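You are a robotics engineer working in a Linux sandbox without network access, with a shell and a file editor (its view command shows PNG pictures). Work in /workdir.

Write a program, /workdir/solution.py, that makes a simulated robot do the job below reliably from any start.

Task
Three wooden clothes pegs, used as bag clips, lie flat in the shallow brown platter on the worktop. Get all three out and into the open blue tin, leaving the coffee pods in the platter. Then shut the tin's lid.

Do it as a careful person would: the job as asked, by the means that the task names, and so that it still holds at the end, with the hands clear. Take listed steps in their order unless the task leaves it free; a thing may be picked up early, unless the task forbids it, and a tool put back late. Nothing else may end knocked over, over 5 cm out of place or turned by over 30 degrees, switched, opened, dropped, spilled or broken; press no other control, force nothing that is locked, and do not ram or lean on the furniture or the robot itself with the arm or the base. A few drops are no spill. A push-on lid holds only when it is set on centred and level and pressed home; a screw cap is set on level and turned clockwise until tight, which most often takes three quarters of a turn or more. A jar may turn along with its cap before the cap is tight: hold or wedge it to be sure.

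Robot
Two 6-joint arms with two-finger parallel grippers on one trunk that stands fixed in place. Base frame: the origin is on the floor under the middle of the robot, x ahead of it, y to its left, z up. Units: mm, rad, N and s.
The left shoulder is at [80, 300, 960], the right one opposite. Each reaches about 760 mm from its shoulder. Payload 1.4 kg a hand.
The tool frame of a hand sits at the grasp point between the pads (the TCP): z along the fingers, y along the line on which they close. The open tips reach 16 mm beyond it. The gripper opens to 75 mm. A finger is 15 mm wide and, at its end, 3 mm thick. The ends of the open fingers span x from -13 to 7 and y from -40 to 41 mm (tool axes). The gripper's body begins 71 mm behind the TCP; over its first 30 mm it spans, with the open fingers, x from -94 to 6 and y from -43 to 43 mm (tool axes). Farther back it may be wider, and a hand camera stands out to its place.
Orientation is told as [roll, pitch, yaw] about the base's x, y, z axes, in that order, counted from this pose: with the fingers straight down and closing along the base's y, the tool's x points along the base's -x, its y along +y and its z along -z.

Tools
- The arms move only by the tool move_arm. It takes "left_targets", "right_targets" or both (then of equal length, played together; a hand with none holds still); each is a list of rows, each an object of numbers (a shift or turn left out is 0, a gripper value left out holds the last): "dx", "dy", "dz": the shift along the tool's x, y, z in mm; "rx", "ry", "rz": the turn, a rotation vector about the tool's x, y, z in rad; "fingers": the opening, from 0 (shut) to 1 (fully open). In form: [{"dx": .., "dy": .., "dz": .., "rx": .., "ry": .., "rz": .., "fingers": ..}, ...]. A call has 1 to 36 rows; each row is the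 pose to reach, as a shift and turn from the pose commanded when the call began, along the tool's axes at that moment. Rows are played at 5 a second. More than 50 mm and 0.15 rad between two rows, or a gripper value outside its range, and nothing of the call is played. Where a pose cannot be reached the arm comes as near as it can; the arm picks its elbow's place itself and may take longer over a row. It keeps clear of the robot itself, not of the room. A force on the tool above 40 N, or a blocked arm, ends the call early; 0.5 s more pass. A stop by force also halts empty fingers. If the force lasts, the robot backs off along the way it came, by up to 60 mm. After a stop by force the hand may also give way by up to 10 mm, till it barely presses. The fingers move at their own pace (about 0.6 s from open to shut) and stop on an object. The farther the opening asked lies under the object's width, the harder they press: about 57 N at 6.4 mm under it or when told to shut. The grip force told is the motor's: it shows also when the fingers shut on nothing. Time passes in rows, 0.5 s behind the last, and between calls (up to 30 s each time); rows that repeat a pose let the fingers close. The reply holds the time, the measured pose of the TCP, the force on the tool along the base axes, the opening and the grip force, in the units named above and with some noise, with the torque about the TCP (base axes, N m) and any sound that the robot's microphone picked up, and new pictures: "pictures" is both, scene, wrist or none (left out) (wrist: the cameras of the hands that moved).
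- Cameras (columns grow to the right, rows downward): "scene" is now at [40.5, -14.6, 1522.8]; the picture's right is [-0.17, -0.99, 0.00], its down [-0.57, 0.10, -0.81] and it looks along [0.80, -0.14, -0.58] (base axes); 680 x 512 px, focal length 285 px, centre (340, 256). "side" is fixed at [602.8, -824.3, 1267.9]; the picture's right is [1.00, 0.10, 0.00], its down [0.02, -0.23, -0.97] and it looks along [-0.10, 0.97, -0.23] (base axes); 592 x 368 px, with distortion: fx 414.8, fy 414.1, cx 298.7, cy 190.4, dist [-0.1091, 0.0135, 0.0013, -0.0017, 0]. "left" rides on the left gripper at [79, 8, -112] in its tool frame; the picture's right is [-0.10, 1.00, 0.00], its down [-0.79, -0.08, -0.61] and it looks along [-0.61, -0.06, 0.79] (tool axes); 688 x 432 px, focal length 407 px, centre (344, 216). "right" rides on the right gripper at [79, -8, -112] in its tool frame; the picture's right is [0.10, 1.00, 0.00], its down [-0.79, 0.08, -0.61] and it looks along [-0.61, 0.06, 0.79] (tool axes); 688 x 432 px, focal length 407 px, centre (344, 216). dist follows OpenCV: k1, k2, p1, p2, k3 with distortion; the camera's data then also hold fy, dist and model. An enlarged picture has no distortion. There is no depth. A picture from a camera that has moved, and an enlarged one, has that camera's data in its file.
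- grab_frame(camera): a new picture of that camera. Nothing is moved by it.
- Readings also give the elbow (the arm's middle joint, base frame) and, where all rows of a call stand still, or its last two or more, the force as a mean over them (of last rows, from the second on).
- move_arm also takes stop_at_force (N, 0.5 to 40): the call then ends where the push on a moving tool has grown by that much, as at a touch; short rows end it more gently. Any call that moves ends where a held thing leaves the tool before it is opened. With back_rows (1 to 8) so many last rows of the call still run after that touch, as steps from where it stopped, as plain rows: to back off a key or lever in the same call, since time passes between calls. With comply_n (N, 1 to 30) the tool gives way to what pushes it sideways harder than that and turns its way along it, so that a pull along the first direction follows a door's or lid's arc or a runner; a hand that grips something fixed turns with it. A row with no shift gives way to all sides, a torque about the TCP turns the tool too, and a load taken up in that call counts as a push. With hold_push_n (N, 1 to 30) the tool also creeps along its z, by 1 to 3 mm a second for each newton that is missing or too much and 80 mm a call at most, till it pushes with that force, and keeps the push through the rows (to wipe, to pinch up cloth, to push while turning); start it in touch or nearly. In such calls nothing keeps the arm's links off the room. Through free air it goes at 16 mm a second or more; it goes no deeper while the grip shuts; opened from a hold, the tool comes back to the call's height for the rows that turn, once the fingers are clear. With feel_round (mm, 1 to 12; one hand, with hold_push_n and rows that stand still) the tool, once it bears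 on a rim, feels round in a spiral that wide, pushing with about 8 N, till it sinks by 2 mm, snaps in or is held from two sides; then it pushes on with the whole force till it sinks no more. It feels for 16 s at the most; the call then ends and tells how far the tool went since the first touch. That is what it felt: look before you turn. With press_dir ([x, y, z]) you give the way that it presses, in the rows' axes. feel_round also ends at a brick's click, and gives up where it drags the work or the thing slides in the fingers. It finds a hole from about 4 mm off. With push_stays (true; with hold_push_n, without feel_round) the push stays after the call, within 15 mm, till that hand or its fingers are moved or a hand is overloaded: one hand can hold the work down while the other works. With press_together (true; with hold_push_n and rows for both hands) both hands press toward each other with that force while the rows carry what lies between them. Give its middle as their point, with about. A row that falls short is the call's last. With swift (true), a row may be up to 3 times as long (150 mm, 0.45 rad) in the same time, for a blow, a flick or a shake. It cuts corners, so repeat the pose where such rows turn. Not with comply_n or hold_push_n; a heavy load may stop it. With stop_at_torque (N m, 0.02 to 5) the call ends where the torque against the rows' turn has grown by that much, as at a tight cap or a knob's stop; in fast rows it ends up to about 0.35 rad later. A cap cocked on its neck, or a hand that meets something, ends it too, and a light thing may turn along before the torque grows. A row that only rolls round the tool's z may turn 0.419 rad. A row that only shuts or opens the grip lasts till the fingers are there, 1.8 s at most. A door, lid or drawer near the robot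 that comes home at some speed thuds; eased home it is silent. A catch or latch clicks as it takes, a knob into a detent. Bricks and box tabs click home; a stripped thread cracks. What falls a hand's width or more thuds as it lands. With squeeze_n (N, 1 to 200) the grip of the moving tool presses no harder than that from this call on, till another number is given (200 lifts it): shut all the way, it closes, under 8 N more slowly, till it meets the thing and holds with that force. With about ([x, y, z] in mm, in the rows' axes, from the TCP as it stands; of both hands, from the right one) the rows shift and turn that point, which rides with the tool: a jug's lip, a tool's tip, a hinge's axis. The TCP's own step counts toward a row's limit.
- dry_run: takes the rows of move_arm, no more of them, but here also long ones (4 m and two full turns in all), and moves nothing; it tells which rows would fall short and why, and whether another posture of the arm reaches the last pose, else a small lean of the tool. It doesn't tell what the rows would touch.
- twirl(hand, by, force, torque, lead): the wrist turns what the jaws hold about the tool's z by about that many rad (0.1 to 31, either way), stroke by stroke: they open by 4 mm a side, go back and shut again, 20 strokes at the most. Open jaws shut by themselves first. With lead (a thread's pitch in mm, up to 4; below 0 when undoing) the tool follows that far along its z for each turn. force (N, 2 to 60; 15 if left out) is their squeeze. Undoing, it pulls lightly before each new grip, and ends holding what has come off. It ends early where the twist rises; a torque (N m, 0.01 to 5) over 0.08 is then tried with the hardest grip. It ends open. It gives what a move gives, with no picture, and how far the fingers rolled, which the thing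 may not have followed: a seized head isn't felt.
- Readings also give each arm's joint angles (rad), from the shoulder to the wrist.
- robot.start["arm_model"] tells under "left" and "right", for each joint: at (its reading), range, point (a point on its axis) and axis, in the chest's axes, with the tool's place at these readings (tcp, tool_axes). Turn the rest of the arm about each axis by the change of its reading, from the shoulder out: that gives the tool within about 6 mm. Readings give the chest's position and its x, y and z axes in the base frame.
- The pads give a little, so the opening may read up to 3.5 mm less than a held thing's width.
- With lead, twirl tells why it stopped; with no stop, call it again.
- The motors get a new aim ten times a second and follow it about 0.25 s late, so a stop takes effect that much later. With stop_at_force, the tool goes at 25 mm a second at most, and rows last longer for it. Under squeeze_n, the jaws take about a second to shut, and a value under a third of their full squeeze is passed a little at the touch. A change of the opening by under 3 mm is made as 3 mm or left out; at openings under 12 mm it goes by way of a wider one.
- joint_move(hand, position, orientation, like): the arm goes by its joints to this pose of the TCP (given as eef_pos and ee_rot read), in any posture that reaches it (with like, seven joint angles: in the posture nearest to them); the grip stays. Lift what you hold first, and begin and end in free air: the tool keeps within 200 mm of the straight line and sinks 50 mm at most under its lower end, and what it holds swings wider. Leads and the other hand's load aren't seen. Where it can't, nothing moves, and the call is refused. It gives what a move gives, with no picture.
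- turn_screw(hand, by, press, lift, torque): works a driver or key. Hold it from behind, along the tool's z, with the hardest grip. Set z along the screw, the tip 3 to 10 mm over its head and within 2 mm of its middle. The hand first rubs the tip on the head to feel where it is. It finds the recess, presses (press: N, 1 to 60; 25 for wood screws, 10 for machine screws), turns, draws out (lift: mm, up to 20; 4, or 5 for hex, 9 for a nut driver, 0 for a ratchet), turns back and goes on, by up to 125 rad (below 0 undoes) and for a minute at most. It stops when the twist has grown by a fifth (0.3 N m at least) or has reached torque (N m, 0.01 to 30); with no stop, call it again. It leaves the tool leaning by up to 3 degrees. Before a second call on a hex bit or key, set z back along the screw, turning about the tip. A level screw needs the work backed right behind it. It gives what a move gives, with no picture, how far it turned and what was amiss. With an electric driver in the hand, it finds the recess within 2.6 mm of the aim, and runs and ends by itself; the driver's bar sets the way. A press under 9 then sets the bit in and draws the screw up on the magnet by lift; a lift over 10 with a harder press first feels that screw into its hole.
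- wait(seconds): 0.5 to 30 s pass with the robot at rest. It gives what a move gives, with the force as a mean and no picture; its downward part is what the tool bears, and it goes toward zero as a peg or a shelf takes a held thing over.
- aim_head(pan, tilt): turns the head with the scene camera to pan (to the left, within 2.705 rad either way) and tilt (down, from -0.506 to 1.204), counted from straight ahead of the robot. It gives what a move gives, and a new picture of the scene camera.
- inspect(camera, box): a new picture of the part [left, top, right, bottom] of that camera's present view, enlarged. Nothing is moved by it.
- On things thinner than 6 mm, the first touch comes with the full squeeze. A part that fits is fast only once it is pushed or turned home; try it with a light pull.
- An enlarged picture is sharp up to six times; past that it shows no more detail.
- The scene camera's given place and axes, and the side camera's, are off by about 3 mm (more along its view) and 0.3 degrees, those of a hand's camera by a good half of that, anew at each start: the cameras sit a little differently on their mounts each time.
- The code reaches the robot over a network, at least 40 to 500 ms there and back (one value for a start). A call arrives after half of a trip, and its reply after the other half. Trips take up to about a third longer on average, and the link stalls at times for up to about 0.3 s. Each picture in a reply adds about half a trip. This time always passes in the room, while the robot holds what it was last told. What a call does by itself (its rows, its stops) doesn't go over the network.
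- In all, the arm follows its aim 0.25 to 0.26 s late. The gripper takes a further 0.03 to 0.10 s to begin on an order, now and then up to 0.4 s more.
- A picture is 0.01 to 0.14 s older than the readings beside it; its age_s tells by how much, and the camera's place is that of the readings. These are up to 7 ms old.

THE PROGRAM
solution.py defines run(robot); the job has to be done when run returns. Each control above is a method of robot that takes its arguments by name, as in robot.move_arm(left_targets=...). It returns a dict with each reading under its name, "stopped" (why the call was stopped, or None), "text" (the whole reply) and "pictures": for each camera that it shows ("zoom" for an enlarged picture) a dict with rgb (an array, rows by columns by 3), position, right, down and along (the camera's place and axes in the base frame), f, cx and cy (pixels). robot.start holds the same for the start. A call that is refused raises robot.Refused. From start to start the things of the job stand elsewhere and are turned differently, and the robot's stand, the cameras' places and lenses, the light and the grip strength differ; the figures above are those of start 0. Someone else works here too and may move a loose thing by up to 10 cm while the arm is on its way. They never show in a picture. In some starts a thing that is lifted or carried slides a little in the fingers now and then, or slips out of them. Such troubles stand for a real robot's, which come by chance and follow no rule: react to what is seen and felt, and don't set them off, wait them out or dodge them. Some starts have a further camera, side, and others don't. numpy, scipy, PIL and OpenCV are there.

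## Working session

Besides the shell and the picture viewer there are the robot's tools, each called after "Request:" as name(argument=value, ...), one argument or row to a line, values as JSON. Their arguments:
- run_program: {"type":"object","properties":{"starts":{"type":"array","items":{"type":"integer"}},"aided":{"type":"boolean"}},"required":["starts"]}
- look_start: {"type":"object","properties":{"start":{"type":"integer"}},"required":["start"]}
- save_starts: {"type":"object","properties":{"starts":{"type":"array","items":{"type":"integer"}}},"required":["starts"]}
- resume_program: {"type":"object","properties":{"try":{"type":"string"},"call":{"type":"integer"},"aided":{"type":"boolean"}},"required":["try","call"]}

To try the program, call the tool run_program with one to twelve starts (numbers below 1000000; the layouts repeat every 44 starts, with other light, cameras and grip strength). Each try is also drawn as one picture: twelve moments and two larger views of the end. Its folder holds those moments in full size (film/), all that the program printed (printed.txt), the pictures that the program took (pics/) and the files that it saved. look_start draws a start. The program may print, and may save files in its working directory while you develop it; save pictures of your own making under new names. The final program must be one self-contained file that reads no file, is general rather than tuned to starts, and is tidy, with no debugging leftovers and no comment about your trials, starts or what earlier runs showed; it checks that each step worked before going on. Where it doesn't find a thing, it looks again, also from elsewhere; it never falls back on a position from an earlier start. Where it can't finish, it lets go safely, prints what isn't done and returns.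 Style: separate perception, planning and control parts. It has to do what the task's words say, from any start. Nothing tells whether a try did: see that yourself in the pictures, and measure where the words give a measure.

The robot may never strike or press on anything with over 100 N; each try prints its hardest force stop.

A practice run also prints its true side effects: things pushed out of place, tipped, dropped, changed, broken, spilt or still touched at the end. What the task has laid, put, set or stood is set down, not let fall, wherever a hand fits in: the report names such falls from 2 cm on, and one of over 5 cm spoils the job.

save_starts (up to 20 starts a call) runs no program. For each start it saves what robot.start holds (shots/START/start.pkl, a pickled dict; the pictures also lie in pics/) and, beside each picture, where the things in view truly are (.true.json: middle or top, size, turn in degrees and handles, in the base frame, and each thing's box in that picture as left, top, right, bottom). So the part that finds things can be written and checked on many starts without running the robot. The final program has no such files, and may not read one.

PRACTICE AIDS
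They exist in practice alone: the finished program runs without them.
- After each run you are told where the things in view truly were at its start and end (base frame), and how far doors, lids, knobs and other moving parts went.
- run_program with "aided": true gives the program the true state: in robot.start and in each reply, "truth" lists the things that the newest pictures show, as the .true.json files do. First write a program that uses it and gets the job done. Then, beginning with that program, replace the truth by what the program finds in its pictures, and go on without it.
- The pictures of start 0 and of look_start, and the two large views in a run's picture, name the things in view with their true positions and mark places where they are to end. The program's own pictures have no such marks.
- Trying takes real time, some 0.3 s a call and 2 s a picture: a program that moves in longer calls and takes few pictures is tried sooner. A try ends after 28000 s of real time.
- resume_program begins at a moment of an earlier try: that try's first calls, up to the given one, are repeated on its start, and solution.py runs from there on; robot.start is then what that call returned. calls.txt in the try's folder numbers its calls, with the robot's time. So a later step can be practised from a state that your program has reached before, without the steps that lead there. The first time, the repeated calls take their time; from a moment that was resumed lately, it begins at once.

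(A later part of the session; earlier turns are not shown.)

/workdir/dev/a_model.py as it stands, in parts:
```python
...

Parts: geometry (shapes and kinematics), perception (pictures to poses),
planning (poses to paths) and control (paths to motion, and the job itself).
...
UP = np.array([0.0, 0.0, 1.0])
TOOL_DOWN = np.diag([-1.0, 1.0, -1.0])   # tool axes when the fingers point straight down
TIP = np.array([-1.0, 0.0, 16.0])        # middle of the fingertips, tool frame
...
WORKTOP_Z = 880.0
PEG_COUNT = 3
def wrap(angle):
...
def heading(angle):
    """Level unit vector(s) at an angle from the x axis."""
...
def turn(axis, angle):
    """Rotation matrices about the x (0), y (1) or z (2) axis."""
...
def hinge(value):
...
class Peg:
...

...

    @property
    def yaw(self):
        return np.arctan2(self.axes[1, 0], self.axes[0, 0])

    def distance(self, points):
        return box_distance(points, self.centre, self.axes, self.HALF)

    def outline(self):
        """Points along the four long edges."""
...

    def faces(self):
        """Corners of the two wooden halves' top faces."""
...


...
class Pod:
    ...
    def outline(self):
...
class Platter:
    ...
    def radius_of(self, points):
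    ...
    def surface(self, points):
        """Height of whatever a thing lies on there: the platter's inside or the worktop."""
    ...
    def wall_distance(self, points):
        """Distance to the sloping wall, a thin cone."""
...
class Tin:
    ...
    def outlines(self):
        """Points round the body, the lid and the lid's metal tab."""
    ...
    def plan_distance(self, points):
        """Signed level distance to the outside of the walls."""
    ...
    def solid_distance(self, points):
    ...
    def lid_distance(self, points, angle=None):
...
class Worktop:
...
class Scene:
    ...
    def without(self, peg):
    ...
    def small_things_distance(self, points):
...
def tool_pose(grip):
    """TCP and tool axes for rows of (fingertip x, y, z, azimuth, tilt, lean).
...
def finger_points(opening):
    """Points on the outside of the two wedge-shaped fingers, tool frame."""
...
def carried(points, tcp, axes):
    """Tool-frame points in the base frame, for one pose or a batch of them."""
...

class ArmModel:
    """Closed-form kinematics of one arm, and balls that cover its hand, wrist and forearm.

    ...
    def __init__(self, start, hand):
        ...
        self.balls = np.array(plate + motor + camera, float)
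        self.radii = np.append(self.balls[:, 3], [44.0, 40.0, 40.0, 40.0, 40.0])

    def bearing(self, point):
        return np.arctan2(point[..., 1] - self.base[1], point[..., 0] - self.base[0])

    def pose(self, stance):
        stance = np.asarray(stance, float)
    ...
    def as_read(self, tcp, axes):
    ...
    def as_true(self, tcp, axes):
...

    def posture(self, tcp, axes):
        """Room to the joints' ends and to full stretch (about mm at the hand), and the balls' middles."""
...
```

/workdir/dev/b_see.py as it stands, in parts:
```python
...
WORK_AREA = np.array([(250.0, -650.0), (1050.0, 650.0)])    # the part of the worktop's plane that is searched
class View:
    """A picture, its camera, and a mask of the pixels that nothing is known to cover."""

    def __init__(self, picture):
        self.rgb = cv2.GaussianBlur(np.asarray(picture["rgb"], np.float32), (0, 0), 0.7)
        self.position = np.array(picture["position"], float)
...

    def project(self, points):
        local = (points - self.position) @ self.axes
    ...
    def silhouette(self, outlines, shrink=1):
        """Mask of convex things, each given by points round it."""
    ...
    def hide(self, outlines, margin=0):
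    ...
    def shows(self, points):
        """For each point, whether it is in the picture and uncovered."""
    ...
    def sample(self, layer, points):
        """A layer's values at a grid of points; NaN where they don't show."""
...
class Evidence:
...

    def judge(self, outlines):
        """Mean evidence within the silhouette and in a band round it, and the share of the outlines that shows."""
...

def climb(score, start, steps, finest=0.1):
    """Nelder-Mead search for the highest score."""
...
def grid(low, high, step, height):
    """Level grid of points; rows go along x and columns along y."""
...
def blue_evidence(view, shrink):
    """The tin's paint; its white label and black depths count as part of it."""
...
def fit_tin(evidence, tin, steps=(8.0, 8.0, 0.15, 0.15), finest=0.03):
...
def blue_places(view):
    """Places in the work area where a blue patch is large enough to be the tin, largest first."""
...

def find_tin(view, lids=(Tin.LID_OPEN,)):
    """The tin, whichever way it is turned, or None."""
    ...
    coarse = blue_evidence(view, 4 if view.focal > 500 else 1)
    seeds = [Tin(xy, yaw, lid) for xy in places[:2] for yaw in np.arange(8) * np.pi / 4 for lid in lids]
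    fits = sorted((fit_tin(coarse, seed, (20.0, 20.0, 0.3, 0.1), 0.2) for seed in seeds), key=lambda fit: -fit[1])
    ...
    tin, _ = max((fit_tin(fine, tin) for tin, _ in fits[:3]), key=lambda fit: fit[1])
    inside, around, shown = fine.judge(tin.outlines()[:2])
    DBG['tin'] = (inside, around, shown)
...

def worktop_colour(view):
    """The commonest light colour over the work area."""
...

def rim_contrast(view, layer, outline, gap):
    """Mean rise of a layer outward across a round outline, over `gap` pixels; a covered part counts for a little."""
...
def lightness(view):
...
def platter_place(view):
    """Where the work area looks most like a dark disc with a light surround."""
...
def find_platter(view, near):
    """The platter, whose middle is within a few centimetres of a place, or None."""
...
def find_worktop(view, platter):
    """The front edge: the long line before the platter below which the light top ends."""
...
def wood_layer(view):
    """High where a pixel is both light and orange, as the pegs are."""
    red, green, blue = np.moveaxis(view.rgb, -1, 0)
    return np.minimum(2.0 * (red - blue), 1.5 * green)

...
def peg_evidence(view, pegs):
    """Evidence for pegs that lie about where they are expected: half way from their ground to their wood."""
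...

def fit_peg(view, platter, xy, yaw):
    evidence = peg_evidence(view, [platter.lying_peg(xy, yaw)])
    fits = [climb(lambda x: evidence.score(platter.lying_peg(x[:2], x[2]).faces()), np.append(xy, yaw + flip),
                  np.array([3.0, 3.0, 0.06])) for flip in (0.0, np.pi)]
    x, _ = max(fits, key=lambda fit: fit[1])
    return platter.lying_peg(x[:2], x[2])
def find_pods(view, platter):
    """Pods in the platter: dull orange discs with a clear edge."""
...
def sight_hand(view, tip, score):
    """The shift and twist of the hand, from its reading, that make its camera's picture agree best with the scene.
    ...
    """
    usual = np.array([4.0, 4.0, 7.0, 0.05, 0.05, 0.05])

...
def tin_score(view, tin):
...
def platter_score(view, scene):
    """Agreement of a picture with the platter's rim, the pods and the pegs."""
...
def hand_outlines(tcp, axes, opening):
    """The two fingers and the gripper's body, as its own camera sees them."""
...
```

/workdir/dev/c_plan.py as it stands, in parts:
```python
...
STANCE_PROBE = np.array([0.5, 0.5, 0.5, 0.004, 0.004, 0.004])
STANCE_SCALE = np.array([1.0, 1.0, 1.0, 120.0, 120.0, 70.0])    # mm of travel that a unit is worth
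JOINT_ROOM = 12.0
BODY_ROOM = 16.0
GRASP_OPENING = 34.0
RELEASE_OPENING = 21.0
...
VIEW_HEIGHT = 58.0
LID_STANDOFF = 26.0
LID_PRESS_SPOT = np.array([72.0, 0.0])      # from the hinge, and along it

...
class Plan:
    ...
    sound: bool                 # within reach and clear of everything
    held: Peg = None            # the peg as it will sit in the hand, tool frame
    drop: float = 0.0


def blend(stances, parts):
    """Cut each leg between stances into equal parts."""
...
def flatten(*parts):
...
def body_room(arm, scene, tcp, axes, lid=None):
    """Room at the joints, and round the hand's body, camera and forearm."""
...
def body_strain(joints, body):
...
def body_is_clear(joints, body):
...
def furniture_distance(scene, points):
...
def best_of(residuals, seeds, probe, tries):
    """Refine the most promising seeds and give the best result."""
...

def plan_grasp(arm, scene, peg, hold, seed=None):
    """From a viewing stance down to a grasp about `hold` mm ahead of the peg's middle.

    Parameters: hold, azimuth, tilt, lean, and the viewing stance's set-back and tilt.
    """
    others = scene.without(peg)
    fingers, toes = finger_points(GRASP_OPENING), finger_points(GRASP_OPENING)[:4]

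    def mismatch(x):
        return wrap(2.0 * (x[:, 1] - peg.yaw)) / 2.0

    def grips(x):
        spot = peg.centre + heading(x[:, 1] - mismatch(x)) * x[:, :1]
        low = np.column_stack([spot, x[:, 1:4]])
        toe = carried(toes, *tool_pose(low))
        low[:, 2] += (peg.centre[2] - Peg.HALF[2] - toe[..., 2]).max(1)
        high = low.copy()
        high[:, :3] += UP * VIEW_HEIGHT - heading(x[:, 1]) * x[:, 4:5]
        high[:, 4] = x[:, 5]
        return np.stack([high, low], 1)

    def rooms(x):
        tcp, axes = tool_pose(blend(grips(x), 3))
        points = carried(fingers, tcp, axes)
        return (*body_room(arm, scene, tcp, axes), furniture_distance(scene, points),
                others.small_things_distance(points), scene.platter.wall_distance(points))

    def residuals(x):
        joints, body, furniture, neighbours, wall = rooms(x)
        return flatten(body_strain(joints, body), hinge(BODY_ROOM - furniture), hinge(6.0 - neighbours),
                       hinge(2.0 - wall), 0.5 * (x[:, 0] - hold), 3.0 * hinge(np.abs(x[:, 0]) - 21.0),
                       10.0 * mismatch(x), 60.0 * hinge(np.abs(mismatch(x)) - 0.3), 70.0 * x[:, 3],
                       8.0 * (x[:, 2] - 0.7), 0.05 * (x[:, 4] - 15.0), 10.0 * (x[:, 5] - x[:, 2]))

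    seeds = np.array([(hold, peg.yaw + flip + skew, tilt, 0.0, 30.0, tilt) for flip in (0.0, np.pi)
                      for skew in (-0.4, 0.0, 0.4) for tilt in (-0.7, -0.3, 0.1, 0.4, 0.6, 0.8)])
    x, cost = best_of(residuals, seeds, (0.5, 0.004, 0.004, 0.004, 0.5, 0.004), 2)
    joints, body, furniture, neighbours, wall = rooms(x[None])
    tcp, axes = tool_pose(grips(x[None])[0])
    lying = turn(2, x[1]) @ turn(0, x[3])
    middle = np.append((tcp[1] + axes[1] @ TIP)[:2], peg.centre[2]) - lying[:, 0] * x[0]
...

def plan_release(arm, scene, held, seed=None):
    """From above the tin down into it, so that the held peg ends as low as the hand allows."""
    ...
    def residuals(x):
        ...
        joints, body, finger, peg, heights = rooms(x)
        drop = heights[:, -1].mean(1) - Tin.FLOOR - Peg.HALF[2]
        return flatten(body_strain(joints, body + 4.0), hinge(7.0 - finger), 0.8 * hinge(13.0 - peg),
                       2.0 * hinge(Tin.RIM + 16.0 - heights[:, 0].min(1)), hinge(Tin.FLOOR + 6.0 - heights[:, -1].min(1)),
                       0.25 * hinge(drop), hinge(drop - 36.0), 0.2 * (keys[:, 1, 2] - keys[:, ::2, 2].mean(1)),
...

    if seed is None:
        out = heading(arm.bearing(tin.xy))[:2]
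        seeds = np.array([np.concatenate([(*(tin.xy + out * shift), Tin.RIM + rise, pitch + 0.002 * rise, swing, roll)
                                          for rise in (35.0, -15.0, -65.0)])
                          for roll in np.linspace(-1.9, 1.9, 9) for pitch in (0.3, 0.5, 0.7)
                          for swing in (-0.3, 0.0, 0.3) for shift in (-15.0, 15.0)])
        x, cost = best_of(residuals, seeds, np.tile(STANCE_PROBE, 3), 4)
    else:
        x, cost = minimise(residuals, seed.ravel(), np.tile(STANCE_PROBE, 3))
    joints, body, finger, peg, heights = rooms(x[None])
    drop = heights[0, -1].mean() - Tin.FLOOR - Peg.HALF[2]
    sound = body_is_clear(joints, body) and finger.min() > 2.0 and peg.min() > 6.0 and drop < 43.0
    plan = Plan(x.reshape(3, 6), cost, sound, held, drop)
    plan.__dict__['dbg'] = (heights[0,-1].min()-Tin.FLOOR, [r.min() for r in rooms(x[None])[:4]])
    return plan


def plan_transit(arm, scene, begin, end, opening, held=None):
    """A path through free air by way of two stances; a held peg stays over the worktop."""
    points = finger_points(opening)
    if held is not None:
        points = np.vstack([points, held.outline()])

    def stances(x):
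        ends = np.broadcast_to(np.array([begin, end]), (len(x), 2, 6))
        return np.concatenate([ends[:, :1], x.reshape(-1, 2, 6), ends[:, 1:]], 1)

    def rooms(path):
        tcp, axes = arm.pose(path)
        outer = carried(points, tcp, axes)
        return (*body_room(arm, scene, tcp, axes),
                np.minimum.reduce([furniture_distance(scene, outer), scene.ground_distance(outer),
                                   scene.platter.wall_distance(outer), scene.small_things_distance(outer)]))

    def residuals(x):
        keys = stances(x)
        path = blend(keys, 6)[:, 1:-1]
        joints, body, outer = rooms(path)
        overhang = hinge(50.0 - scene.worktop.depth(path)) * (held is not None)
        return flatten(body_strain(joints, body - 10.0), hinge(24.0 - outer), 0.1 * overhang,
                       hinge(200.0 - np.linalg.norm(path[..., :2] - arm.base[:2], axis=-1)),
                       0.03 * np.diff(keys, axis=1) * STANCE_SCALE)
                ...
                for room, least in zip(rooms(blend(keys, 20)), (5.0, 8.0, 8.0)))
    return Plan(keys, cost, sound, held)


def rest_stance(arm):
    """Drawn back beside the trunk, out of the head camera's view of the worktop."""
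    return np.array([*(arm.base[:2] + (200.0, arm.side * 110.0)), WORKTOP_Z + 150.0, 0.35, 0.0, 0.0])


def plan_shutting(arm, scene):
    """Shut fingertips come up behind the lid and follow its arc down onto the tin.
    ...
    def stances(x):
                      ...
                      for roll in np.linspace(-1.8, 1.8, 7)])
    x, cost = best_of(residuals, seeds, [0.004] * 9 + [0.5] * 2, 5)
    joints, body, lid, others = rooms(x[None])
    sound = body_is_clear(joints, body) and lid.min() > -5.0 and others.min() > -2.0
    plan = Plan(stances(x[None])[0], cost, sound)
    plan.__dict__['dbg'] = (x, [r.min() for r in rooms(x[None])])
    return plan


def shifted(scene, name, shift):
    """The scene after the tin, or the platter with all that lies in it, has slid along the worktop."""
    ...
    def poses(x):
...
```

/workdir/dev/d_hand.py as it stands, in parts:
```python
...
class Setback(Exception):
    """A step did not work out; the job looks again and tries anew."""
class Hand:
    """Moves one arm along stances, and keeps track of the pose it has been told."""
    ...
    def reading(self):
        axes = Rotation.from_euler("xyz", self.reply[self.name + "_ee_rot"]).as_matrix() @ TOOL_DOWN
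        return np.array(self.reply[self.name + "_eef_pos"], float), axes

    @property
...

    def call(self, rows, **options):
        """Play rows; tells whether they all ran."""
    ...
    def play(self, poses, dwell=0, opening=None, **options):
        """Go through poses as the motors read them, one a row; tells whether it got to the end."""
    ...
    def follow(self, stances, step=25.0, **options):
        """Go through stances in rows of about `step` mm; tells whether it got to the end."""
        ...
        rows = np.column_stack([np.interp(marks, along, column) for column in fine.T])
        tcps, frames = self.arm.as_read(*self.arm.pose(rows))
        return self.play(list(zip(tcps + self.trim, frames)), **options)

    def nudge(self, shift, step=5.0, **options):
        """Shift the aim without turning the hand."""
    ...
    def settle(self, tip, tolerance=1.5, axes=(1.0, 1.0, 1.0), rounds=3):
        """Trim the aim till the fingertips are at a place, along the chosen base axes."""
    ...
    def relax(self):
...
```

View /workdir/pics/m.png

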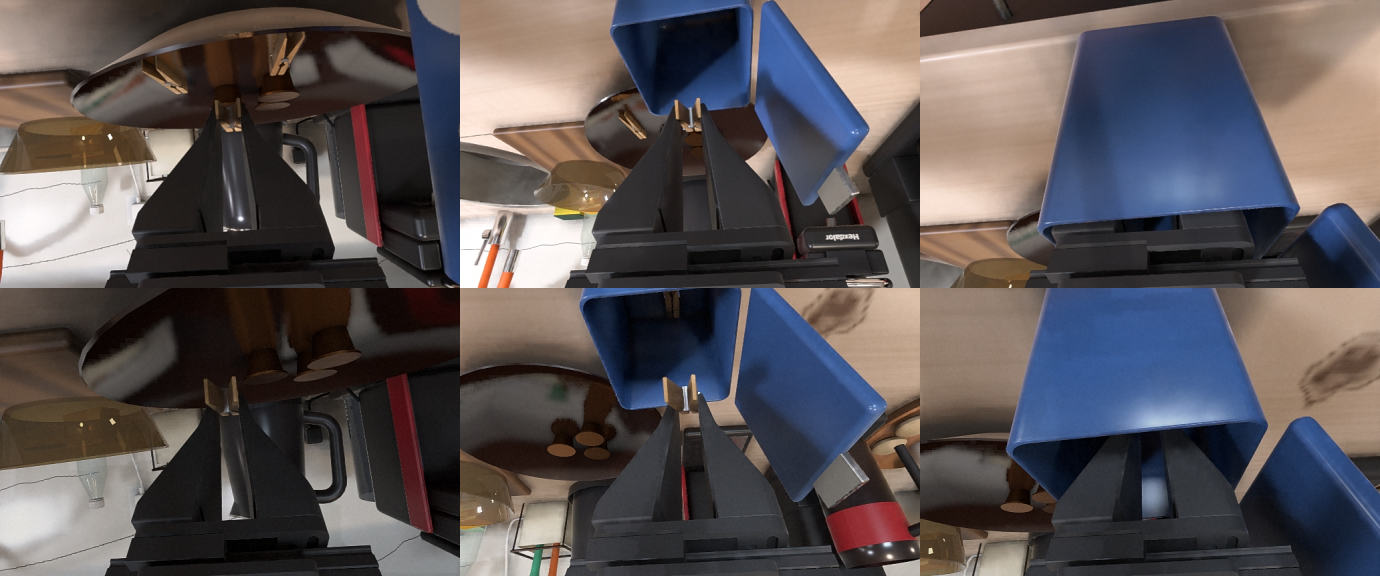

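```bash
cd /workdir && python3 - <<'E'
s=open('dev/a_model.py').read()
s=s.replace('''        self.radii = np.append(self.balls[:, 3], [44.0, 40.0, 40.0, 40.0, 40.0])
''','''        self.radii = np.append(self.balls[:, 3], [44.0, 40.0, 40.0, 40.0, 40.0])
        picture, (tcp, axes) = start["pictures"][hand], read_pose(start, hand)
        self.eye = (np.array(picture["position"]) - tcp) @ axes
        self.eye_axes = axes.T @ np.array([picture[name] for name in ("right", "down", "along")]).T
        self.eye_field = np.array([picture["cx"], picture["cy"]]) / picture["f"]
''')
s=s.replace('''class ArmModel:''','''def read_pose(reply, hand):
    """TCP and tool axes as the motors read them."""
    axes = Rotation.from_euler("xyz", reply[hand + "_ee_rot"]).as_matrix() @ TOOL_DOWN
    return np.array(reply[hand + "_eef_pos"], float), axes


class ArmModel:''')
s=s.replace('''    def posture(self, tcp, axes):''','''    def in_picture(self, tcp, axes, points):
        """Where points lie in the hand's picture, from -1 to 1 across and down, for a batch of poses."""
        local = ((points - tcp[:, None]) @ axes - self.eye) @ self.eye_axes
        return local[..., :2] / np.maximum(local[..., 2:], 30.0) / self.eye_field

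    def posture(self, tcp, axes):''')
open('dev/a_model.py','w').write(s)

s=open('dev/c_plan.py').read()
s=s.replace('''    held: Peg = None            # the peg as it will sit in the hand, tool frame
    drop: float = 0.0
''','''    choice: np.ndarray = None   # the parameters found, to start from when planning again
    held: Peg = None            # the peg as it will sit in the hand, tool frame
    drop: float = 0.0
''')
a=s.index('def plan_grasp'); b=s.index('def plan_release')
s=s[:a]+'''def plan_grasp(arm, scene, peg, hold, seed=None):
    """From a viewing stance down to a grasp about `hold` mm from the peg's middle toward its head.

    Parameters: hold, azimuth, tilt, lean, and the viewing stance's set-back and tilt.
    """
    others = scene.without(peg)
    fingers, toes = finger_points(GRASP_OPENING), finger_points(GRASP_OPENING)[:4]
    ends = peg.centre + np.outer((-1.0, 1.0), peg.axes[:, 0] * Peg.HALF[0])

    def mismatch(x):
        return wrap(2.0 * (x[:, 1] - peg.yaw)) / 2.0

    def grips(x):
        low = np.column_stack([peg.centre + peg.axes[:, 0] * x[:, :1], x[:, 1:4]])
        toe = carried(toes, *tool_pose(low))
        low[:, 2] += (scene.platter.surface(toe) - toe[..., 2]).max(1)
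        high = low.copy()
        high[:, :3] += UP * VIEW_HEIGHT - heading(x[:, 1]) * x[:, 4:5]
        high[:, 4] = x[:, 5]
        return np.stack([high, low], 1)

    def rooms(x):
        tcp, axes = tool_pose(blend(grips(x), 3))
        points = carried(fingers, tcp, axes)
        return (*body_room(arm, scene, tcp, axes), furniture_distance(scene, points),
                others.small_things_distance(points), scene.platter.wall_distance(points))

    def residuals(x):
        joints, body, furniture, neighbours, wall = rooms(x)
        seen = arm.in_picture(*tool_pose(grips(x)[:, 0]), ends)
        return flatten(body_strain(joints, body), hinge(BODY_ROOM - furniture), hinge(6.0 - neighbours),
                       hinge(2.0 - wall), 0.5 * (x[:, 0] - hold), 3.0 * hinge(np.abs(x[:, 0]) - 21.0),
                       10.0 * mismatch(x), 60.0 * hinge(np.abs(mismatch(x)) - 0.3), 70.0 * x[:, 3],
                       8.0 * (x[:, 2] - 0.7), 0.03 * (x[:, 4] - 15.0), 10.0 * (x[:, 5] - x[:, 2]),
                       12.0 * hinge(np.abs(seen) - 0.85))

    seeds = np.array([(hold, peg.yaw + flip + skew, tilt, 0.0, 30.0, tilt) for flip in (0.0, np.pi)
                      for skew in (-0.4, 0.0, 0.4) for tilt in (-0.7, -0.3, 0.1, 0.4, 0.6, 0.8)])
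    x, cost = best_of(residuals, seeds if seed is None else seed[None], (0.5, 0.004, 0.004, 0.004, 0.5, 0.004), 2)
    joints, body, furniture, neighbours, wall = rooms(x[None])
    tcp, axes = tool_pose(grips(x[None])[0])
    skew = mismatch(x[None])[0]
    lying = turn(2, skew) @ peg.axes
    middle = peg.centre + (peg.axes[:, 0] - lying[:, 0]) * x[0]
    sound = (body_is_clear(joints, body) and furniture.min() > 6.0 and neighbours.min() > 0.0 and wall.min() > -4.0
             and abs(skew) < 0.55 and abs(x[3]) < 0.22 and abs(x[0]) < 25.0)
    return Plan(arm.stance(tcp, axes), cost, sound, x, Peg((middle - tcp[1]) @ axes[1], axes[1].T @ lying))


'''+s[b:]
a=s.index("    if seed is None:\n        out = heading"); b=s.index("def plan_transit")
s=s[:a]+'''    out = heading(arm.bearing(tin.xy))[:2]
    seeds = np.array([np.concatenate([(*(tin.xy + out * shift), Tin.RIM + rise, pitch + 0.002 * rise, swing, roll)
                                      for rise in (35.0, -15.0, -65.0)])
                      for roll in np.linspace(-1.9, 1.9, 9) for pitch in (0.3, 0.5, 0.7)
                      for swing in (-0.3, 0.0, 0.3) for shift in (-15.0, 15.0)])
    x, cost = best_of(residuals, seeds if seed is None else seed[None], np.tile(STANCE_PROBE, 3), 4)
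    joints, body, finger, peg, heights = rooms(x[None])
    drop = heights[0, -1].mean() - Tin.FLOOR - Peg.HALF[2]
    sound = body_is_clear(joints, body) and finger.min() > 2.0 and peg.min() > 6.0 and drop < 43.0 + DROPX
    return Plan(x.reshape(3, 6), cost, sound, x, held, drop)


def plan_lookout(arm, scene, middle):
    """A stance from which the hand's camera looks past the tin, steeply down on the ground round a place."""
    fingers = finger_points(GRASP_OPENING)
    patch = middle + 60.0 * heading(np.arange(6) * np.pi / 3)

    def rooms(x):
        tcp, axes = arm.pose(x)
        points, eye = carried(fingers, tcp, axes), carried(arm.eye[None], tcp, axes)
        rays = patch[:, None] + (eye - patch)[:, :, None] * np.linspace(0.1, 0.9, 9)[:, None]
        return (*body_room(arm, scene, tcp, axes), np.minimum(furniture_distance(scene, points), points[..., 2] - Pod.TOP),
                np.minimum(scene.tin.solid_distance(rays), scene.tin.lid_distance(rays)), eye[:, 0] - middle)

    def residuals(x):
        joints, body, finger, rays, eye = rooms(x)
        seen, span = arm.in_picture(*arm.pose(x), patch), np.linalg.norm(eye, axis=1)
        return flatten(body_strain(joints, body - 15.0), hinge(35.0 - finger), 0.3 * hinge(18.0 - rays),
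                       30.0 * hinge(np.abs(seen - (0.0, -0.58)) - (0.6, 0.28)), 0.02 * (span - 300.0),
                       12.0 * (1.0 - eye[:, 2] / span), 2.0 * x[:, 4:])

    out = heading(arm.bearing(middle))
    seeds = np.array([(*(middle - out * back + UP * rise), pitch, swing, roll) for back in (30.0, 110.0, 190.0)
                      for rise in (130.0, 220.0) for pitch in (0.3, 0.7) for swing in (-0.4, 0.0, 0.4)
                      for roll in np.linspace(-1.6, 1.6, 5)])
    x, cost = best_of(residuals, seeds, STANCE_PROBE, 4)
    joints, body, finger, _, _ = rooms(x[None])
    return Plan(x[None], cost, body_is_clear(joints, body) and finger.min() > 15.0)


'''+s[b:]
s=s.replace("hinge(Tin.FLOOR + 6.0 - heights[:, -1].min(1))","hinge(Tin.FLOOR + DROPX + 10.0 - heights[:, -1].min(1))").replace("- Tin.FLOOR - Peg.HALF[2]\n        return","- Tin.FLOOR - Peg.HALF[2] - DROPX\n        return")
s=s.replace("JOINT_ROOM = 12.0","DROPX = 0.0\nJOINT_ROOM = 12.0")
s=s.replace("    return Plan(keys, cost, sound, held)\n","    return Plan(keys, cost, sound)\n")
s=s.replace("(200.0, arm.side * 110.0)), WORKTOP_Z + 150.0","(165.0, arm.side * 130.0)), WORKTOP_Z + 150.0")
s=s.replace('''    plan = Plan(stances(x[None])[0], cost, sound)
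    plan.__dict__['dbg'] = (x, [r.min() for r in rooms(x[None])])
    return plan
''','''    return Plan(stances(x[None])[0], cost, sound, x)
''')
s=s.replace("def plan_shutting(arm, scene):","def plan_shutting(arm, scene, seed=None):").replace("x, cost = best_of(residuals, seeds, [0.004] * 9 + [0.5] * 2, 5)","x, cost = best_of(residuals, seeds if seed is None else seed[None], [0.004] * 9 + [0.5] * 2, 5)")
s=s.replace("LID_PRESS_SPOT = np.array([72.0, 0.0])","LID_PRESS_SPOT = np.array([68.0, 0.0])")
open('dev/c_plan.py','w').write(s)

s=open('dev/b_see.py').read()
s=s.replace('''    def __init__(self, picture):
''','''    def __init__(self, picture, white=np.ones(3)):
        self.white = white      # the worktop's colour to this camera
''')
s=s.replace('''    def project(self, points):''','''    def correct(self, tip, shift, twist):
        """Move the camera along with the hand that carries it."""
        self.position, self.axes = tip + shift + twist @ (self.position - tip), twist @ self.axes

    def project(self, points):''')
a=s.index('    def judge(self'); b=s.index('def climb')
s=s[:a]+'''    def agreement(self, outlines):
        """From 0 (none) to 1: how well the evidence changes sides along the part of a silhouette that shows."""
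        inside = self.view.silhouette(outlines)
        kernel = np.ones((2 * max(2, int(0.04 * np.sqrt(inside.sum()))) + 1,) * 2)
        bands = (inside > cv2.erode(inside, kernel), cv2.dilate(inside, kernel) > inside)
        inner, outer = (self.layer[band].sum() / max(100, self.view.open[band].sum()) for band in bands)
        return (inner - outer) / 2


'''+s[b:]
a=s.index("    inside, around, shown = fine.judge"); b=s.index('def worktop_colour')
s=s[:a]+'''    DBG['tin'] = fine.agreement(tin.outlines()[:2])
    return tin if fine.agreement(tin.outlines()[:2]) > 0.5 else None


'''+s[b:]
a=s.index("def worktop_colour"); b=s.index('def rim_contrast')
s=s[:a]+'''def worktop_colour(view, worktop=None):
    """The commonest light colour of the work area, or of its free strip once that is known."""
    points = grid(*WORK_AREA, 4.0, WORKTOP_Z)
    colours = view.sample(view.rgb, points)
    usable = np.isfinite(colours[..., 0])
    if worktop is not None:
        usable &= np.abs(worktop.depth(points) / Worktop.FREE_STRIP - 0.5) < 0.4
    if usable.sum() < 100:
        return np.ones(3)
    colours = colours[usable]
    low, high = np.percentile(colours[:, 1], (60, 90))
    return np.median(colours[(colours[:, 1] >= low) & (colours[:, 1] <= high)], 0)


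'''+s[b:]
s=s.replace('''    red, green, blue = np.moveaxis(view.rgb, -1, 0)
    return np.minimum(2.0 * (red - blue), 1.5 * green)''','''    red, green, blue = np.moveaxis(view.rgb * (view.white[1] / view.white).astype(np.float32), -1, 0)
    return np.minimum(3.0 * (red - blue), 1.5 * green)''')
s=s.replace("usual = np.array([4.0, 4.0, 7.0, 0.05, 0.05, 0.05])","usual = np.array([6.5, 6.5, 7.5, 0.045, 0.045, 0.045])")
open('dev/b_see.py','w').write(s)

s=open('dev/d_hand.py').read()
s=s.replace('''        axes = Rotation.from_euler("xyz", self.reply[self.name + "_ee_rot"]).as_matrix() @ TOOL_DOWN
        return np.array(self.reply[self.name + "_eef_pos"], float), axes
''','''        return read_pose(self.reply, self.name)
''')
s=s.rstrip()+'''

    def press_till_click(self, spot):
        """Press down ever harder while holding the fingertips over a spot; tells whether a catch clicked.

        The soft joints give way forward under the load, so the aim is drawn back step by step.
        """
        target = np.append(spot[:3], self.stance[3:])
        aims, self.sounds = [self.arm.stance(*self.arm.as_true(*self.told))], ""
        start = self.stance
        while "click" not in self.sounds and aims[0][2] - aims[-1][2] < 190.0 and self.force[2] < 32.0:
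            drift = np.clip(target - self.stance, -5.0, 5.0) * (1, 1, 0, 1, 1, 0)
            aims.append(aims[-1] + drift - (0.0, 0.0, 7.0, 0.0, 0.0, 0.0))
            if not self.play(self.as_told(blend(np.array(aims[-2:]), 2)[1:]), dwell=1):
                return "click" in self.sounds
            if np.linalg.norm((self.stance - start)[:2]) > 16.0 or start[2] - self.stance[2] > 25.0:
                break
        self.play(self.as_told(np.array(aims[::-1])))
        return "click" in self.sounds
'''
s=s.replace('''    def call(self, rows''','''    def as_told(self, stances):
        return list(zip(*self.arm.as_read(*self.arm.pose(stances))))

    def call(self, rows''')
s=s.replace('''        tcps, frames = self.arm.as_read(*self.arm.pose(rows))
        return self.play(list(zip(tcps + self.trim, frames)), **options)''','''        return self.play([(tcp + self.trim, axes) for tcp, axes in self.as_told(rows)], **options)''')
open('dev/d_hand.py','w').write(s)
E
cat > dev/e_job.py <<'E'


class Eyes:
    """Takes the pictures, and keeps what is known of the scene."""

    HEAD_POSES = [(0.0, 0.85), (-0.45, 0.75), (0.45, 0.75), (0.0, 0.6)]

    def __init__(self, robot):
        self.robot = robot
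        self.scene = None
        self.head_pose = 0
        self.white = {}
        self.views = []

    def zoom(self, wide, centre, reach):
        """An enlarged picture that shows at least `reach` mm round a point."""
        half = reach * wide.focal / ((centre - wide.position) @ wide.axes[:, 2]) * np.array([4.0 / 3.0, 1.0])
        size = np.array(wide.open.shape[::-1])
        half = np.minimum(half, size / 2)
        middle = np.clip(wide.project(centre), half, size - half)
        box = [int(value) for value in (*(middle - half), *(middle + half))]
        return View(self.robot.inspect(camera="scene", box=box)["pictures"]["zoom"], self.white.get("scene", np.ones(3)))

    def survey(self):
        """Look with the head camera while the arms rest; turns the head till the tin and the platter are found."""
        for _ in self.HEAD_POSES:
            pan, tilt = self.HEAD_POSES[self.head_pose]
            if self.read_scene(View(self.robot.aim_head(pan=pan, tilt=tilt)["pictures"]["scene"])):
                return self.scene
            self.head_pose = (self.head_pose + 1) % len(self.HEAD_POSES)
        raise Setback("the tin or the platter is not to be seen")

    def read_scene(self, wide):
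        tins = (find_tin(self.zoom(wide, np.append(xy, Tin.RIM - 20.0), 165.0), self.scene and self.scene.tin)
                for xy in blue_places(wide)[:2])
        tin = next((tin for tin in tins if tin is not None), None)
        if tin is None:
            return False
        wide.hide(tin.outlines(), 1)
        near = platter_place(wide)
        close = self.zoom(wide, np.append(near, Platter.FLOOR), 160.0)
        close.hide(tin.outlines(), 4)
        platter = find_platter(close, near)
        worktop = platter and (self.scene.worktop if self.scene else find_worktop(wide, platter))
        if worktop is None:
            return False
        close.white = self.white["scene"] = worktop_colour(wide, worktop)
        broad = self.zoom(wide, np.append((tin.xy + platter.xy) / 2, WORKTOP_Z), 250.0)
        broad.hide(tin.outlines(), 3)
        known = shifted(self.scene, "platter", platter.xy - self.scene.platter.xy) if self.scene else Scene(worktop, platter, tin)
        self.scene = updated(replace(known, tin=tin), close, in_platter=True)
        self.scene = updated(self.scene, broad, in_platter=False)
        self.views = [close, broad]
        return True

    def hand_view(self, hand, held=None):
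        hand.reply = self.robot.grab_frame(camera=hand.name) | {key: value for key, value in hand.reply.items() if key.startswith(hand.name)}
        view = View(hand.reply["pictures"][hand.name], self.white.get(hand.name, np.ones(3)))
        view.hide(hand_outlines(*hand.reading(), hand.opening), 3)
        if held is not None:
            view.hide([carried(held.outline(), *hand.reading())], 15)
        return view

    def learn_colours(self, hand):
        self.white[hand.name] = worktop_colour(self.hand_view(hand), self.scene.worktop)

    def sight(self, hand, name, held=None):
        """Find the hand's true pose from its picture of the tin or platter; the corrected view, or None if they disagree."""
        view, scene = self.hand_view(hand, held), self.scene
        tcp, axes = hand.reading()
        if name == "platter":
            view.open &= blue_evidence(view, 1).layer <= 0.0
        shift, twist = sight_hand(view, tcp + axes @ TIP, tin_score(view, scene.tin) if name == "tin" else platter_score(view, scene))
        view.correct(tcp + axes @ TIP, shift, twist)
        if name == "tin":
            agrees = DBG.setdefault('a', 0) * 0 + blue_evidence(view, 1).agreement(scene.tin.outlines()[:2]); log('  sight tin', shift, np.degrees(Rotation.from_matrix(twist).as_rotvec()), round(agrees, 2)); agrees = agrees > 0.5
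        else:
            agrees = rim_contrast(view, lightness(view), scene.platter.outline(), 6.0); log('  sight platter', shift, np.degrees(Rotation.from_matrix(twist).as_rotvec()), round(agrees, 2)); agrees = agrees > 0.3
        if not agrees or np.linalg.norm(shift) > 30.0:
            return None
        hand.arm.shift, hand.arm.twist = shift, twist
        return view


class Job:
    """Peg after peg into the tin, then the lid; after every setback it draws back and looks again."""

    ATTEMPTS = 12
    PEG_SQUEEZE = 25.0

    def __init__(self, robot):
        self.hands = [Hand(robot, name) for name in ("left", "right")]
        self.eyes = Eyes(robot)
        self.stowed = 0
        self.shut = False
        self.failures = []

    @property
    def scene(self):
        return self.eyes.scene

    def travel(self, hand, goal, opening, held=None):
        """Go through free air to a stance."""
        hand.relax()
        path = plan_transit(hand.arm, self.scene, hand.stance, goal, max(opening, hand.opening), held)
        if not path.sound: log('  unsound transit', round(path.cost))
        if not hand.follow(path.stances[1:], opening=None if held else opening):
            raise Setback("the arm did not get there: " + str(hand.reply["stopped"]))

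    def rest(self, hand):
        if np.linalg.norm(hand.stance[:3] - rest_stance(hand.arm)[:3]) > 40.0:
            self.travel(hand, rest_stance(hand.arm), hand.opening)

    def draw_back(self):
        """From the starting pose straight away from the worktop, and up to the resting stance."""
        for hand in self.hands:
            rest, back = rest_stance(hand.arm), hand.stance
            back[0] = rest[0] - 15.0
            hand.follow([back, rest], opening=GRASP_OPENING)

    def find_pegs(self):
        """Survey the scene; where the tin hides some of it and a peg is missing, a hand's camera looks behind it."""
        self.eyes.survey()
        if len(self.eyes.white) == 1:
            for hand in self.hands:
                self.eyes.learn_colours(hand)
        for middle in blind_spots(self.scene, self.eyes.views):
            if len(self.scene.pegs) + self.stowed >= PEG_COUNT:
                break
            lookout, hand = min(((plan_lookout(hand.arm, self.scene, middle), hand) for hand in self.hands),
                                key=lambda option: (not option[0].sound, option[0].cost))
            log('lookout', hand.name, middle, lookout.sound, round(lookout.cost), lookout.stances[0])
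            if lookout.sound:
                self.travel(hand, lookout.stances[0], GRASP_OPENING)
                view = self.eyes.sight(hand, "platter")
                if view is not None:
                    view.hide(self.scene.tin.outlines(), 4)
                    self.eyes.scene = updated(updated(self.scene, view, in_platter=True), view, in_platter=False)
                self.rest(hand)
        self.stowed = min(self.stowed, PEG_COUNT - len(self.scene.pegs))

    def pick(self, hand, peg, grasp):
        """Take a peg and lift it; gives it as it sits in the hand."""
        self.travel(hand, grasp.stances[0], GRASP_OPENING)
        view = self.eyes.sight(hand, "platter")
        seen = view and confirm_peg(view, self.scene.platter, peg)
        if seen is None:
            self.eyes.scene = self.scene.without(peg)
            raise Setback("the peg is not where it was")
        self.eyes.scene = replace(self.scene, pegs=self.scene.without(peg).pegs + [seen])
        grasp = plan_grasp(hand.arm, self.scene, seen, grasp.choice[0], grasp.choice)
        log('  refit', seen.centre - peg.centre, round(np.degrees(seen.yaw - peg.yaw)), grasp.sound, round(grasp.cost), grasp.choice)
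        high, low = grasp.stances
        poised = low + (high - low) * 0.25
        try:
            hand.reach([high, poised], step=12.0)
            hand.settle(np.append(low[:2], poised[2]))
            touched = hand.touch_down(low[2])
            log('  touch', touched, hand.stance[:3] - low[:3])
            hand.grip(0.0, self.PEG_SQUEEZE)
            log('  grip', hand.opening)
            if not hand.holds_peg:
                hand.grip(GRASP_OPENING)
        finally:
            hand.relax()
            hand.follow([poised, high], step=10.0)
        self.eyes.scene = self.scene.without(seen)
        if not hand.holds_peg:
            raise Setback("the fingers did not get the peg")
        return grasp.held

    def stow(self, hand, held, release):
        """Carry the peg over the tin, lower it in and let it go."""
        release = plan_release(hand.arm, self.scene, held, release.choice)
        self.travel(hand, release.stances[0], RELEASE_OPENING, held)
        if self.eyes.sight(hand, "tin", held) is None:
            raise Setback("the tin is not where it was")
        release = plan_release(hand.arm, self.scene, held, release.choice)
        log('  release', release.sound, round(release.cost), 'drop', round(release.drop))
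        try:
            for stance in release.stances:
                hand.reach([stance], step=8.0)
                hand.settle(stance, rounds=2)
            log('  deep', hand.stance[:3] - stance[:3], hand.opening)
            if not hand.holds_peg:
                raise Setback("the peg slipped out of the fingers")
            hand.grip(RELEASE_OPENING)
            self.stowed += 1
        finally:
            hand.follow(release.stances[1::-1], step=8.0)

    def move_peg(self):
        transfer = choose_transfer([hand.arm for hand in self.hands], self.scene, self.failures)
        if transfer is None:
            raise Setback("no peg is within reach")
        hand = next(hand for hand in self.hands if hand.arm is transfer.arm)
        log('peg', hand.name, transfer.peg.centre, transfer.grasp.choice[0], round(transfer.grasp.cost), round(transfer.release.cost), round(transfer.release.drop))
        self.failures.append(transfer)
        self.stow(hand, self.pick(hand, transfer.peg, transfer.grasp), transfer.release)
        self.failures.pop()

    def shut_lid(self):
        plan, hand = min(((plan_shutting(hand.arm, self.scene), hand) for hand in self.hands),
                         key=lambda option: (not option[0].sound, option[0].cost))
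        log('shut', hand.name, plan.sound, round(plan.cost))
        hand.grip(0.0, 15.0)
        self.travel(hand, plan.stances[0], 0.0)
        self.eyes.sight(hand, "tin")
        plan = plan_shutting(hand.arm, self.scene, plan.choice)
        low = plan.stances[-1]
        try:
            hand.reach(plan.stances[:-1], step=6.0)
            hand.settle(plan.stances[-2])
            hand.reach([low + np.append(12.0 * UP, np.zeros(3))], step=6.0)
            touched = hand.touch_down(low[2] + 3.0)
            log('  touch', touched, hand.stance[:3] - low[:3])
            self.shut = hand.press_till_click(hand.stance)
            log('  pressed', self.shut, hand.stance[:3] - low[:3])
        finally:
            hand.relax()
            hand.follow([low + np.append(35.0 * UP, np.zeros(3))], step=8.0)

    def step(self):
        """Do the next thing that is needed; tells whether the job is done."""
        for hand in self.hands:
            self.rest(hand)
        self.find_pegs()
        log('scene', self.scene.tin.xy, round(np.degrees(self.scene.tin.yaw)), round(np.degrees(self.scene.tin.lid)), self.scene.platter.xy, [p.centre[:2] for p in self.scene.pegs], len(self.scene.pods), 'stowed', self.stowed)
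        if self.scene.pegs:
            self.move_peg()
        elif not self.shut:
            self.shut_lid()
        else:
            return True
        return False

    def run(self):
        self.draw_back()
        for _ in range(self.ATTEMPTS):
            try:
                if self.step():
                    return
            except Setback as setback:
                print("Setback:", setback)
E
cat >> dev/b_see.py <<'E'


def confirm_peg(view, platter, peg):
    """The peg as a close view shows it, or None if it doesn't lie about there."""
    seen = fit_peg(view, platter, peg.centre[:2], peg.yaw, (0.0,))
    agreement = peg_evidence(view, [seen]).agreement(seen.faces())
    log('  confirm', round(agreement, 2), seen.centre - peg.centre)
    return seen if agreement > 0.3 and np.linalg.norm(seen.centre - peg.centre) < 15.0 else None


def updated(scene, view, in_platter):
    """The scene with the small things that a view shows, in the platter or else on the worktop; hidden ones are kept."""
    platter = scene.platter

    def within(points):
        if in_platter:
            return platter.radius_of(points) < Platter.RADIUS - 20.0
        return (platter.radius_of(points) > Platter.RADIUS) & (np.abs(scene.worktop.depth(points) - 115.0) < 125.0)

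    reach = Platter.RADIUS + 40.0 if in_platter else 480.0
    pegs = find_pegs(view, platter, within, platter.xy - reach, platter.xy + reach)
    if pegs: log('   found', in_platter, np.round(DBG['pegs'], 2).tolist())
    pegs += [old for old in scene.pegs if all(np.linalg.norm(old.centre - new.centre) > 18.0 for new in pegs)
             and not (within(old.centre) and view.shows(old.centre + (old.outline() - old.centre) * 1.5).all())]
    pods = find_pods(view, platter) if in_platter else []
    pods += [old for old in scene.pods if all(np.linalg.norm(old.xy - new.xy) > Pod.RADIUS for new in pods)
             and not (in_platter and view.shows(old.outline() + 0.4 * (old.outline() - old.outline().mean(0))).all())]
    return replace(scene, pegs=pegs, pods=pods)


def blind_spots(scene, views):
    """Middles of the patches of the platter, and then of the worktop, that the views miss."""
    points = grid(scene.platter.xy - 330.0, scene.platter.xy + 330.0, 10.0, 0.0)
    points[..., 2] = scene.platter.surface(points) + Peg.HALF[2]
    missed = ~np.any([view.shows(points) for view in views], 0) & (scene.tin.plan_distance(points) > 0.0)
    radius, depth = scene.platter.radius_of(points), scene.worktop.depth(points)
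    patches = [missed & (radius < Platter.FLAT_RADIUS + 20.0),
               missed & (radius > Platter.RADIUS) & (depth > 0.0) & (depth < Worktop.FREE_STRIP)
               & (scene.tin.plan_distance(points) < 200.0)]
    return [points[patch].mean(0) for patch in patches if patch.any()]
E
cat >> dev/c_plan.py <<'E'


@dataclass(frozen=True)
class Transfer:
    arm: ArmModel
    peg: Peg
    grasp: Plan
    release: Plan

    def resembles(self, other):
        return (self.arm is other.arm and np.linalg.norm(self.peg.centre - other.peg.centre) < 15.0
                and abs(self.grasp.choice[0] - other.grasp.choice[0]) < 10.0)


def choose_transfer(arms, scene, failures=(), pegs=None):
    """The easiest way to bring one of the pegs into the tin, or None; ways that have failed count as harder."""
    options = [Transfer(arm, peg, plan_grasp(arm, scene, peg, hold), None)
               for peg in pegs or scene.pegs for arm in arms for hold in (-19.0, 0.0, 19.0)
               if np.linalg.norm(peg.centre - arm.base) < 740.0 and np.linalg.norm(scene.tin.xy - arm.base[:2]) < 700.0]

    def cost(option):
        return (option.grasp.cost + (option.release.cost if option.release else 0.0)
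                + 150.0 * sum(option.resembles(failure) for failure in failures))

    best = None
    for option in sorted((option for option in options if option.grasp.sound), key=cost):
        if best is not None and cost(option) + 20.0 > cost(best):
            break
        option = replace(option, release=plan_release(option.arm, scene, option.grasp.held))
        if option.release.sound and (best is None or cost(option) < cost(best)):
            best = option
    return best
E
python3 - <<'E'
s=open('/workdir/dev/b_see.py').read()
s=s.replace("def fit_peg(view, platter, xy, yaw):","def fit_peg(view, platter, xy, yaw, flips=(0.0, np.pi)):").replace("for flip in (0.0, np.pi)]\n    x, _","for flip in flips]\n    x, _")
s=s.replace("def find_tin(view, lids=(Tin.LID_OPEN,)):","def find_tin(view, before=None):").replace("for yaw in np.arange(8) * np.pi / 4 for lid in lids]","for yaw in np.arange(8) * np.pi / 4 for lid in (Tin.LID_OPEN, 0.4)]")
s=s.replace("    DBG['tin'] = fine","""    if before is not None and tin.lid < 0.2:
        tin, _ = fit_tin(fine, replace(tin, yaw=before.yaw), (3.0, 3.0, 0.05, 0.05))
    DBG['tin'] = fine""")
open('/workdir/dev/b_see.py','w').write(s)
s=open('/workdir/dev/d_hand.py').read()
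s=s.replace('''    def nudge(self''','''    def reach(self, stances, step):
        if not self.follow(stances, step):
            raise Setback("the arm did not get there: " + str(self.reply["stopped"]))

    def nudge(self''')
s=s.replace('''    @property
    def force(self):''','''    @property
    def holds_peg(self):
        return 6.0 < self.opening < 16.0

    @property
    def force(self):''')
open('/workdir/dev/d_hand.py','w').write(s)
E
cat > dev/x_log.py <<'E'


import pickle, io, contextlib, traceback
np.set_printoptions(precision=1, suppress=True, linewidth=250)
DBG = {}
NOW = [0.0]
def log(*a): print(f'{NOW[0]:.0f}', *a)
class Recorder:
    def __init__(self, robot):
        self.robot, self.start, self.Refused, self.pics, self.n, self.last = robot, robot.start, robot.Refused, [], 0, None
    def __getattr__(self, name):
        def call(**k):
            r = getattr(self.robot, name)(**k); self.n += 1; NOW[0] = r.get('time_s', NOW[0])
            if r.get('stopped'): log('   STOP', self.n, r['stopped'])
            for l in r['text'].splitlines():
                if 'out of reach' in l or (l.startswith('heard') and 'click' not in l): log('   !', self.n, l[:150])
            for cam, p in r.get('pictures', {}).items():
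                self.pics.append(dict(p, rgb=cv2.imencode('.png', p['rgb'])[1], cam=cam, call=self.n, t=NOW[0], truth=r.get('truth'), reply={k: v for k, v in r.items() if k.startswith(('left', 'right'))}))
            if r.get('pictures') and r.get('truth'):
                t = [(t['centre'][:2], t['yaw']) for t in r['truth'] if t['name'] == 'soda tin']
                if t and (self.last is None or np.abs(np.subtract(t[0][0], self.last)).max() > 2.5): self.last = t[0][0]; log('   TRUE tin', t[0])
            return r
        return call
def run(robot):
    buf = io.StringIO(); R = Recorder(robot)
    try:
        with contextlib.redirect_stdout(buf):
            try: Job(R).run()
            except Exception: traceback.print_exc(file=buf); raise
    finally:
        open('log.txt','w').write(buf.getvalue()); pickle.dump(R.pics, open('pics.pkl','wb'))
E
cat > build.sh <<'E'
#!/bin/bash
cd /workdir; (cat dev/a_model.py; echo; echo; cat dev/b_see.py; echo; echo; cat dev/c_plan.py; echo; echo; cat dev/d_hand.py dev/e_job.py dev/x_log.py) > solution.py; python3 -m py_compile solution.py
E
chmod +x build.sh; ./build.sh; sed -i 's/^DROPX = 0.0/DROPX = 55.0/' solution.py
```

```text
(no output)
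```

Request:
run_program(
  starts=[30],
  aided=true,
)

```text
start 30: the program crashed; ended at 3 s after 2 calls; force stops 0; side effects: none; picture: runs/011_start30/film.png
truly, at the start (base frame, mm): clothes peg middle [605.0, -5.0, 891.0], turned 0.0 degrees; soda tin middle [424.0, 36.0, 937.0], turned -1.0 degrees; clothes peg middle [602.0, -45.0, 891.0], turned 0.0 degrees; clothes peg middle [634.0, -98.0, 891.0], turned 8.0 degrees; soda tin lid middle [425.0, 97.0, 1040.0], turned to 105.0 degrees (shut 0.0, open 105.0); coffee maker switch middle [646.0, 360.0, 898.0], turned to -10.0 degrees (shut -10.0, open 10.0); baking cupboard door middle [425.0, 312.0, 494.0], turned to 0.0 degrees (shut 0.0, open 105.0); sink left door middle [425.0, -378.0, 494.0], turned to 0.0 degrees (shut 0.0, open 105.0); cutlery drawer middle [600.0, -38.0, 728.0], slid to 0.0 (shut 0.0, open 368.0); coffee jug middle [701.0, 412.0, 1010.0], turned 150.0 degrees; platter middle [660.0, -30.0, 899.0], turned 0.0 degrees
truly, at the end (base frame, mm): clothes peg middle [605.0, -5.0, 891.0], turned 0.0 degrees; soda tin middle [424.0, 36.0, 937.0], turned -1.0 degrees; clothes peg middle [602.0, -45.0, 891.0], turned 0.0 degrees; clothes peg middle [634.0, -98.0, 891.0], turned 8.0 degrees; soda tin lid middle [425.0, 97.0, 1040.0], turned to 105.0 degrees (shut 0.0, open 105.0); coffee maker switch middle [646.0, 360.0, 898.0], turned to -10.0 degrees (shut -10.0, open 10.0); baking cupboard door middle [425.0, 312.0, 494.0], turned to 0.0 degrees (shut 0.0, open 105.0); sink left door middle [425.0, -378.0, 494.0], turned to 0.0 degrees (shut 0.0, open 105.0)
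truly, parts that move: soda tin lid turns from 0 (shut) to 105 (open) degrees: 105 at the start, 105 to 105 on the way, 105 at the end; coffee maker switch turns from -10 (shut) to 10 (open) degrees: -10 at the start, -10 to -10 on the way, -10 at the end; baking cupboard door turns from 0 (shut) to 105 (open) degrees: 0 at the start, 0 to 0 on the way, 0 at the end; sink left door turns from 0 (shut) to 105 (open) degrees: 0 at the start, 0 to 0 on the way, 0 at the end; cutlery drawer slides from 0 (shut) to 368 (open) mm: 0 at the start, 0 to 0 on the way, 0 at the end
Traceback (most recent call last):
  File "solution.py", line 1554, in run
    try: Job(R).run()
         ~~~~~~~~~~^^
  File "solution.py", line 1523, in run
    if self.step():
       ~~~~~~~~~^^
  File "solution.py", line 1508, in step
    self.rest(hand)
    ~~~~~~~~~^^^^^^
  File "solution.py", line 1394, in rest
    self.travel(hand, rest_stance(hand.arm), hand.opening)
    ~~~~~~~~~~~^^^^^^^^^^^^^^^^^^^^^^^^^^^^^^^^^^^^^^^^^^^
  File "solution.py", line 1387, in travel
    path = plan_transit(hand.arm, self.scene, hand.stance, goal, max(opening, hand.opening), held)
  File "solution.py", line 986, in plan_transit
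    x, cost = best_of(residuals, seeds, np.tile(STANCE_PROBE, 2), 3)
              ~~~~~~~^^^^^^^^^^^^^^^^^^^^^^^^^^^^^^^^^^^^^^^^^^^^^^^
  File "solution.py", line 841, in best_of
    costs = np.concatenate([(residuals(batch) ** 2).sum(1) for batch in np.array_split(seeds, 1 + len(seeds) // 100)])
                             ~~~~~~~~~^^^^^^^
  File "solution.py", line 975, in residuals
    joints, body, outer = rooms(path)
                          ~~~~~^^^^^^
  File "solution.py", line 968, in rooms
    return (*body_room(arm, scene, tcp, axes),
             ~~~~~~~~~^^^^^^^^^^^^^^^^^^^^^^^
  File "solution.py", line 821, in body_room
    scene.ground_distance(balls), scene.platter.wall_distance(balls), scene.appliance_distance(balls),
    ^^^^^^^^^^^^^^^^^^^^^
AttributeError: 'NoneType' object has no attribute 'ground_distance'
```

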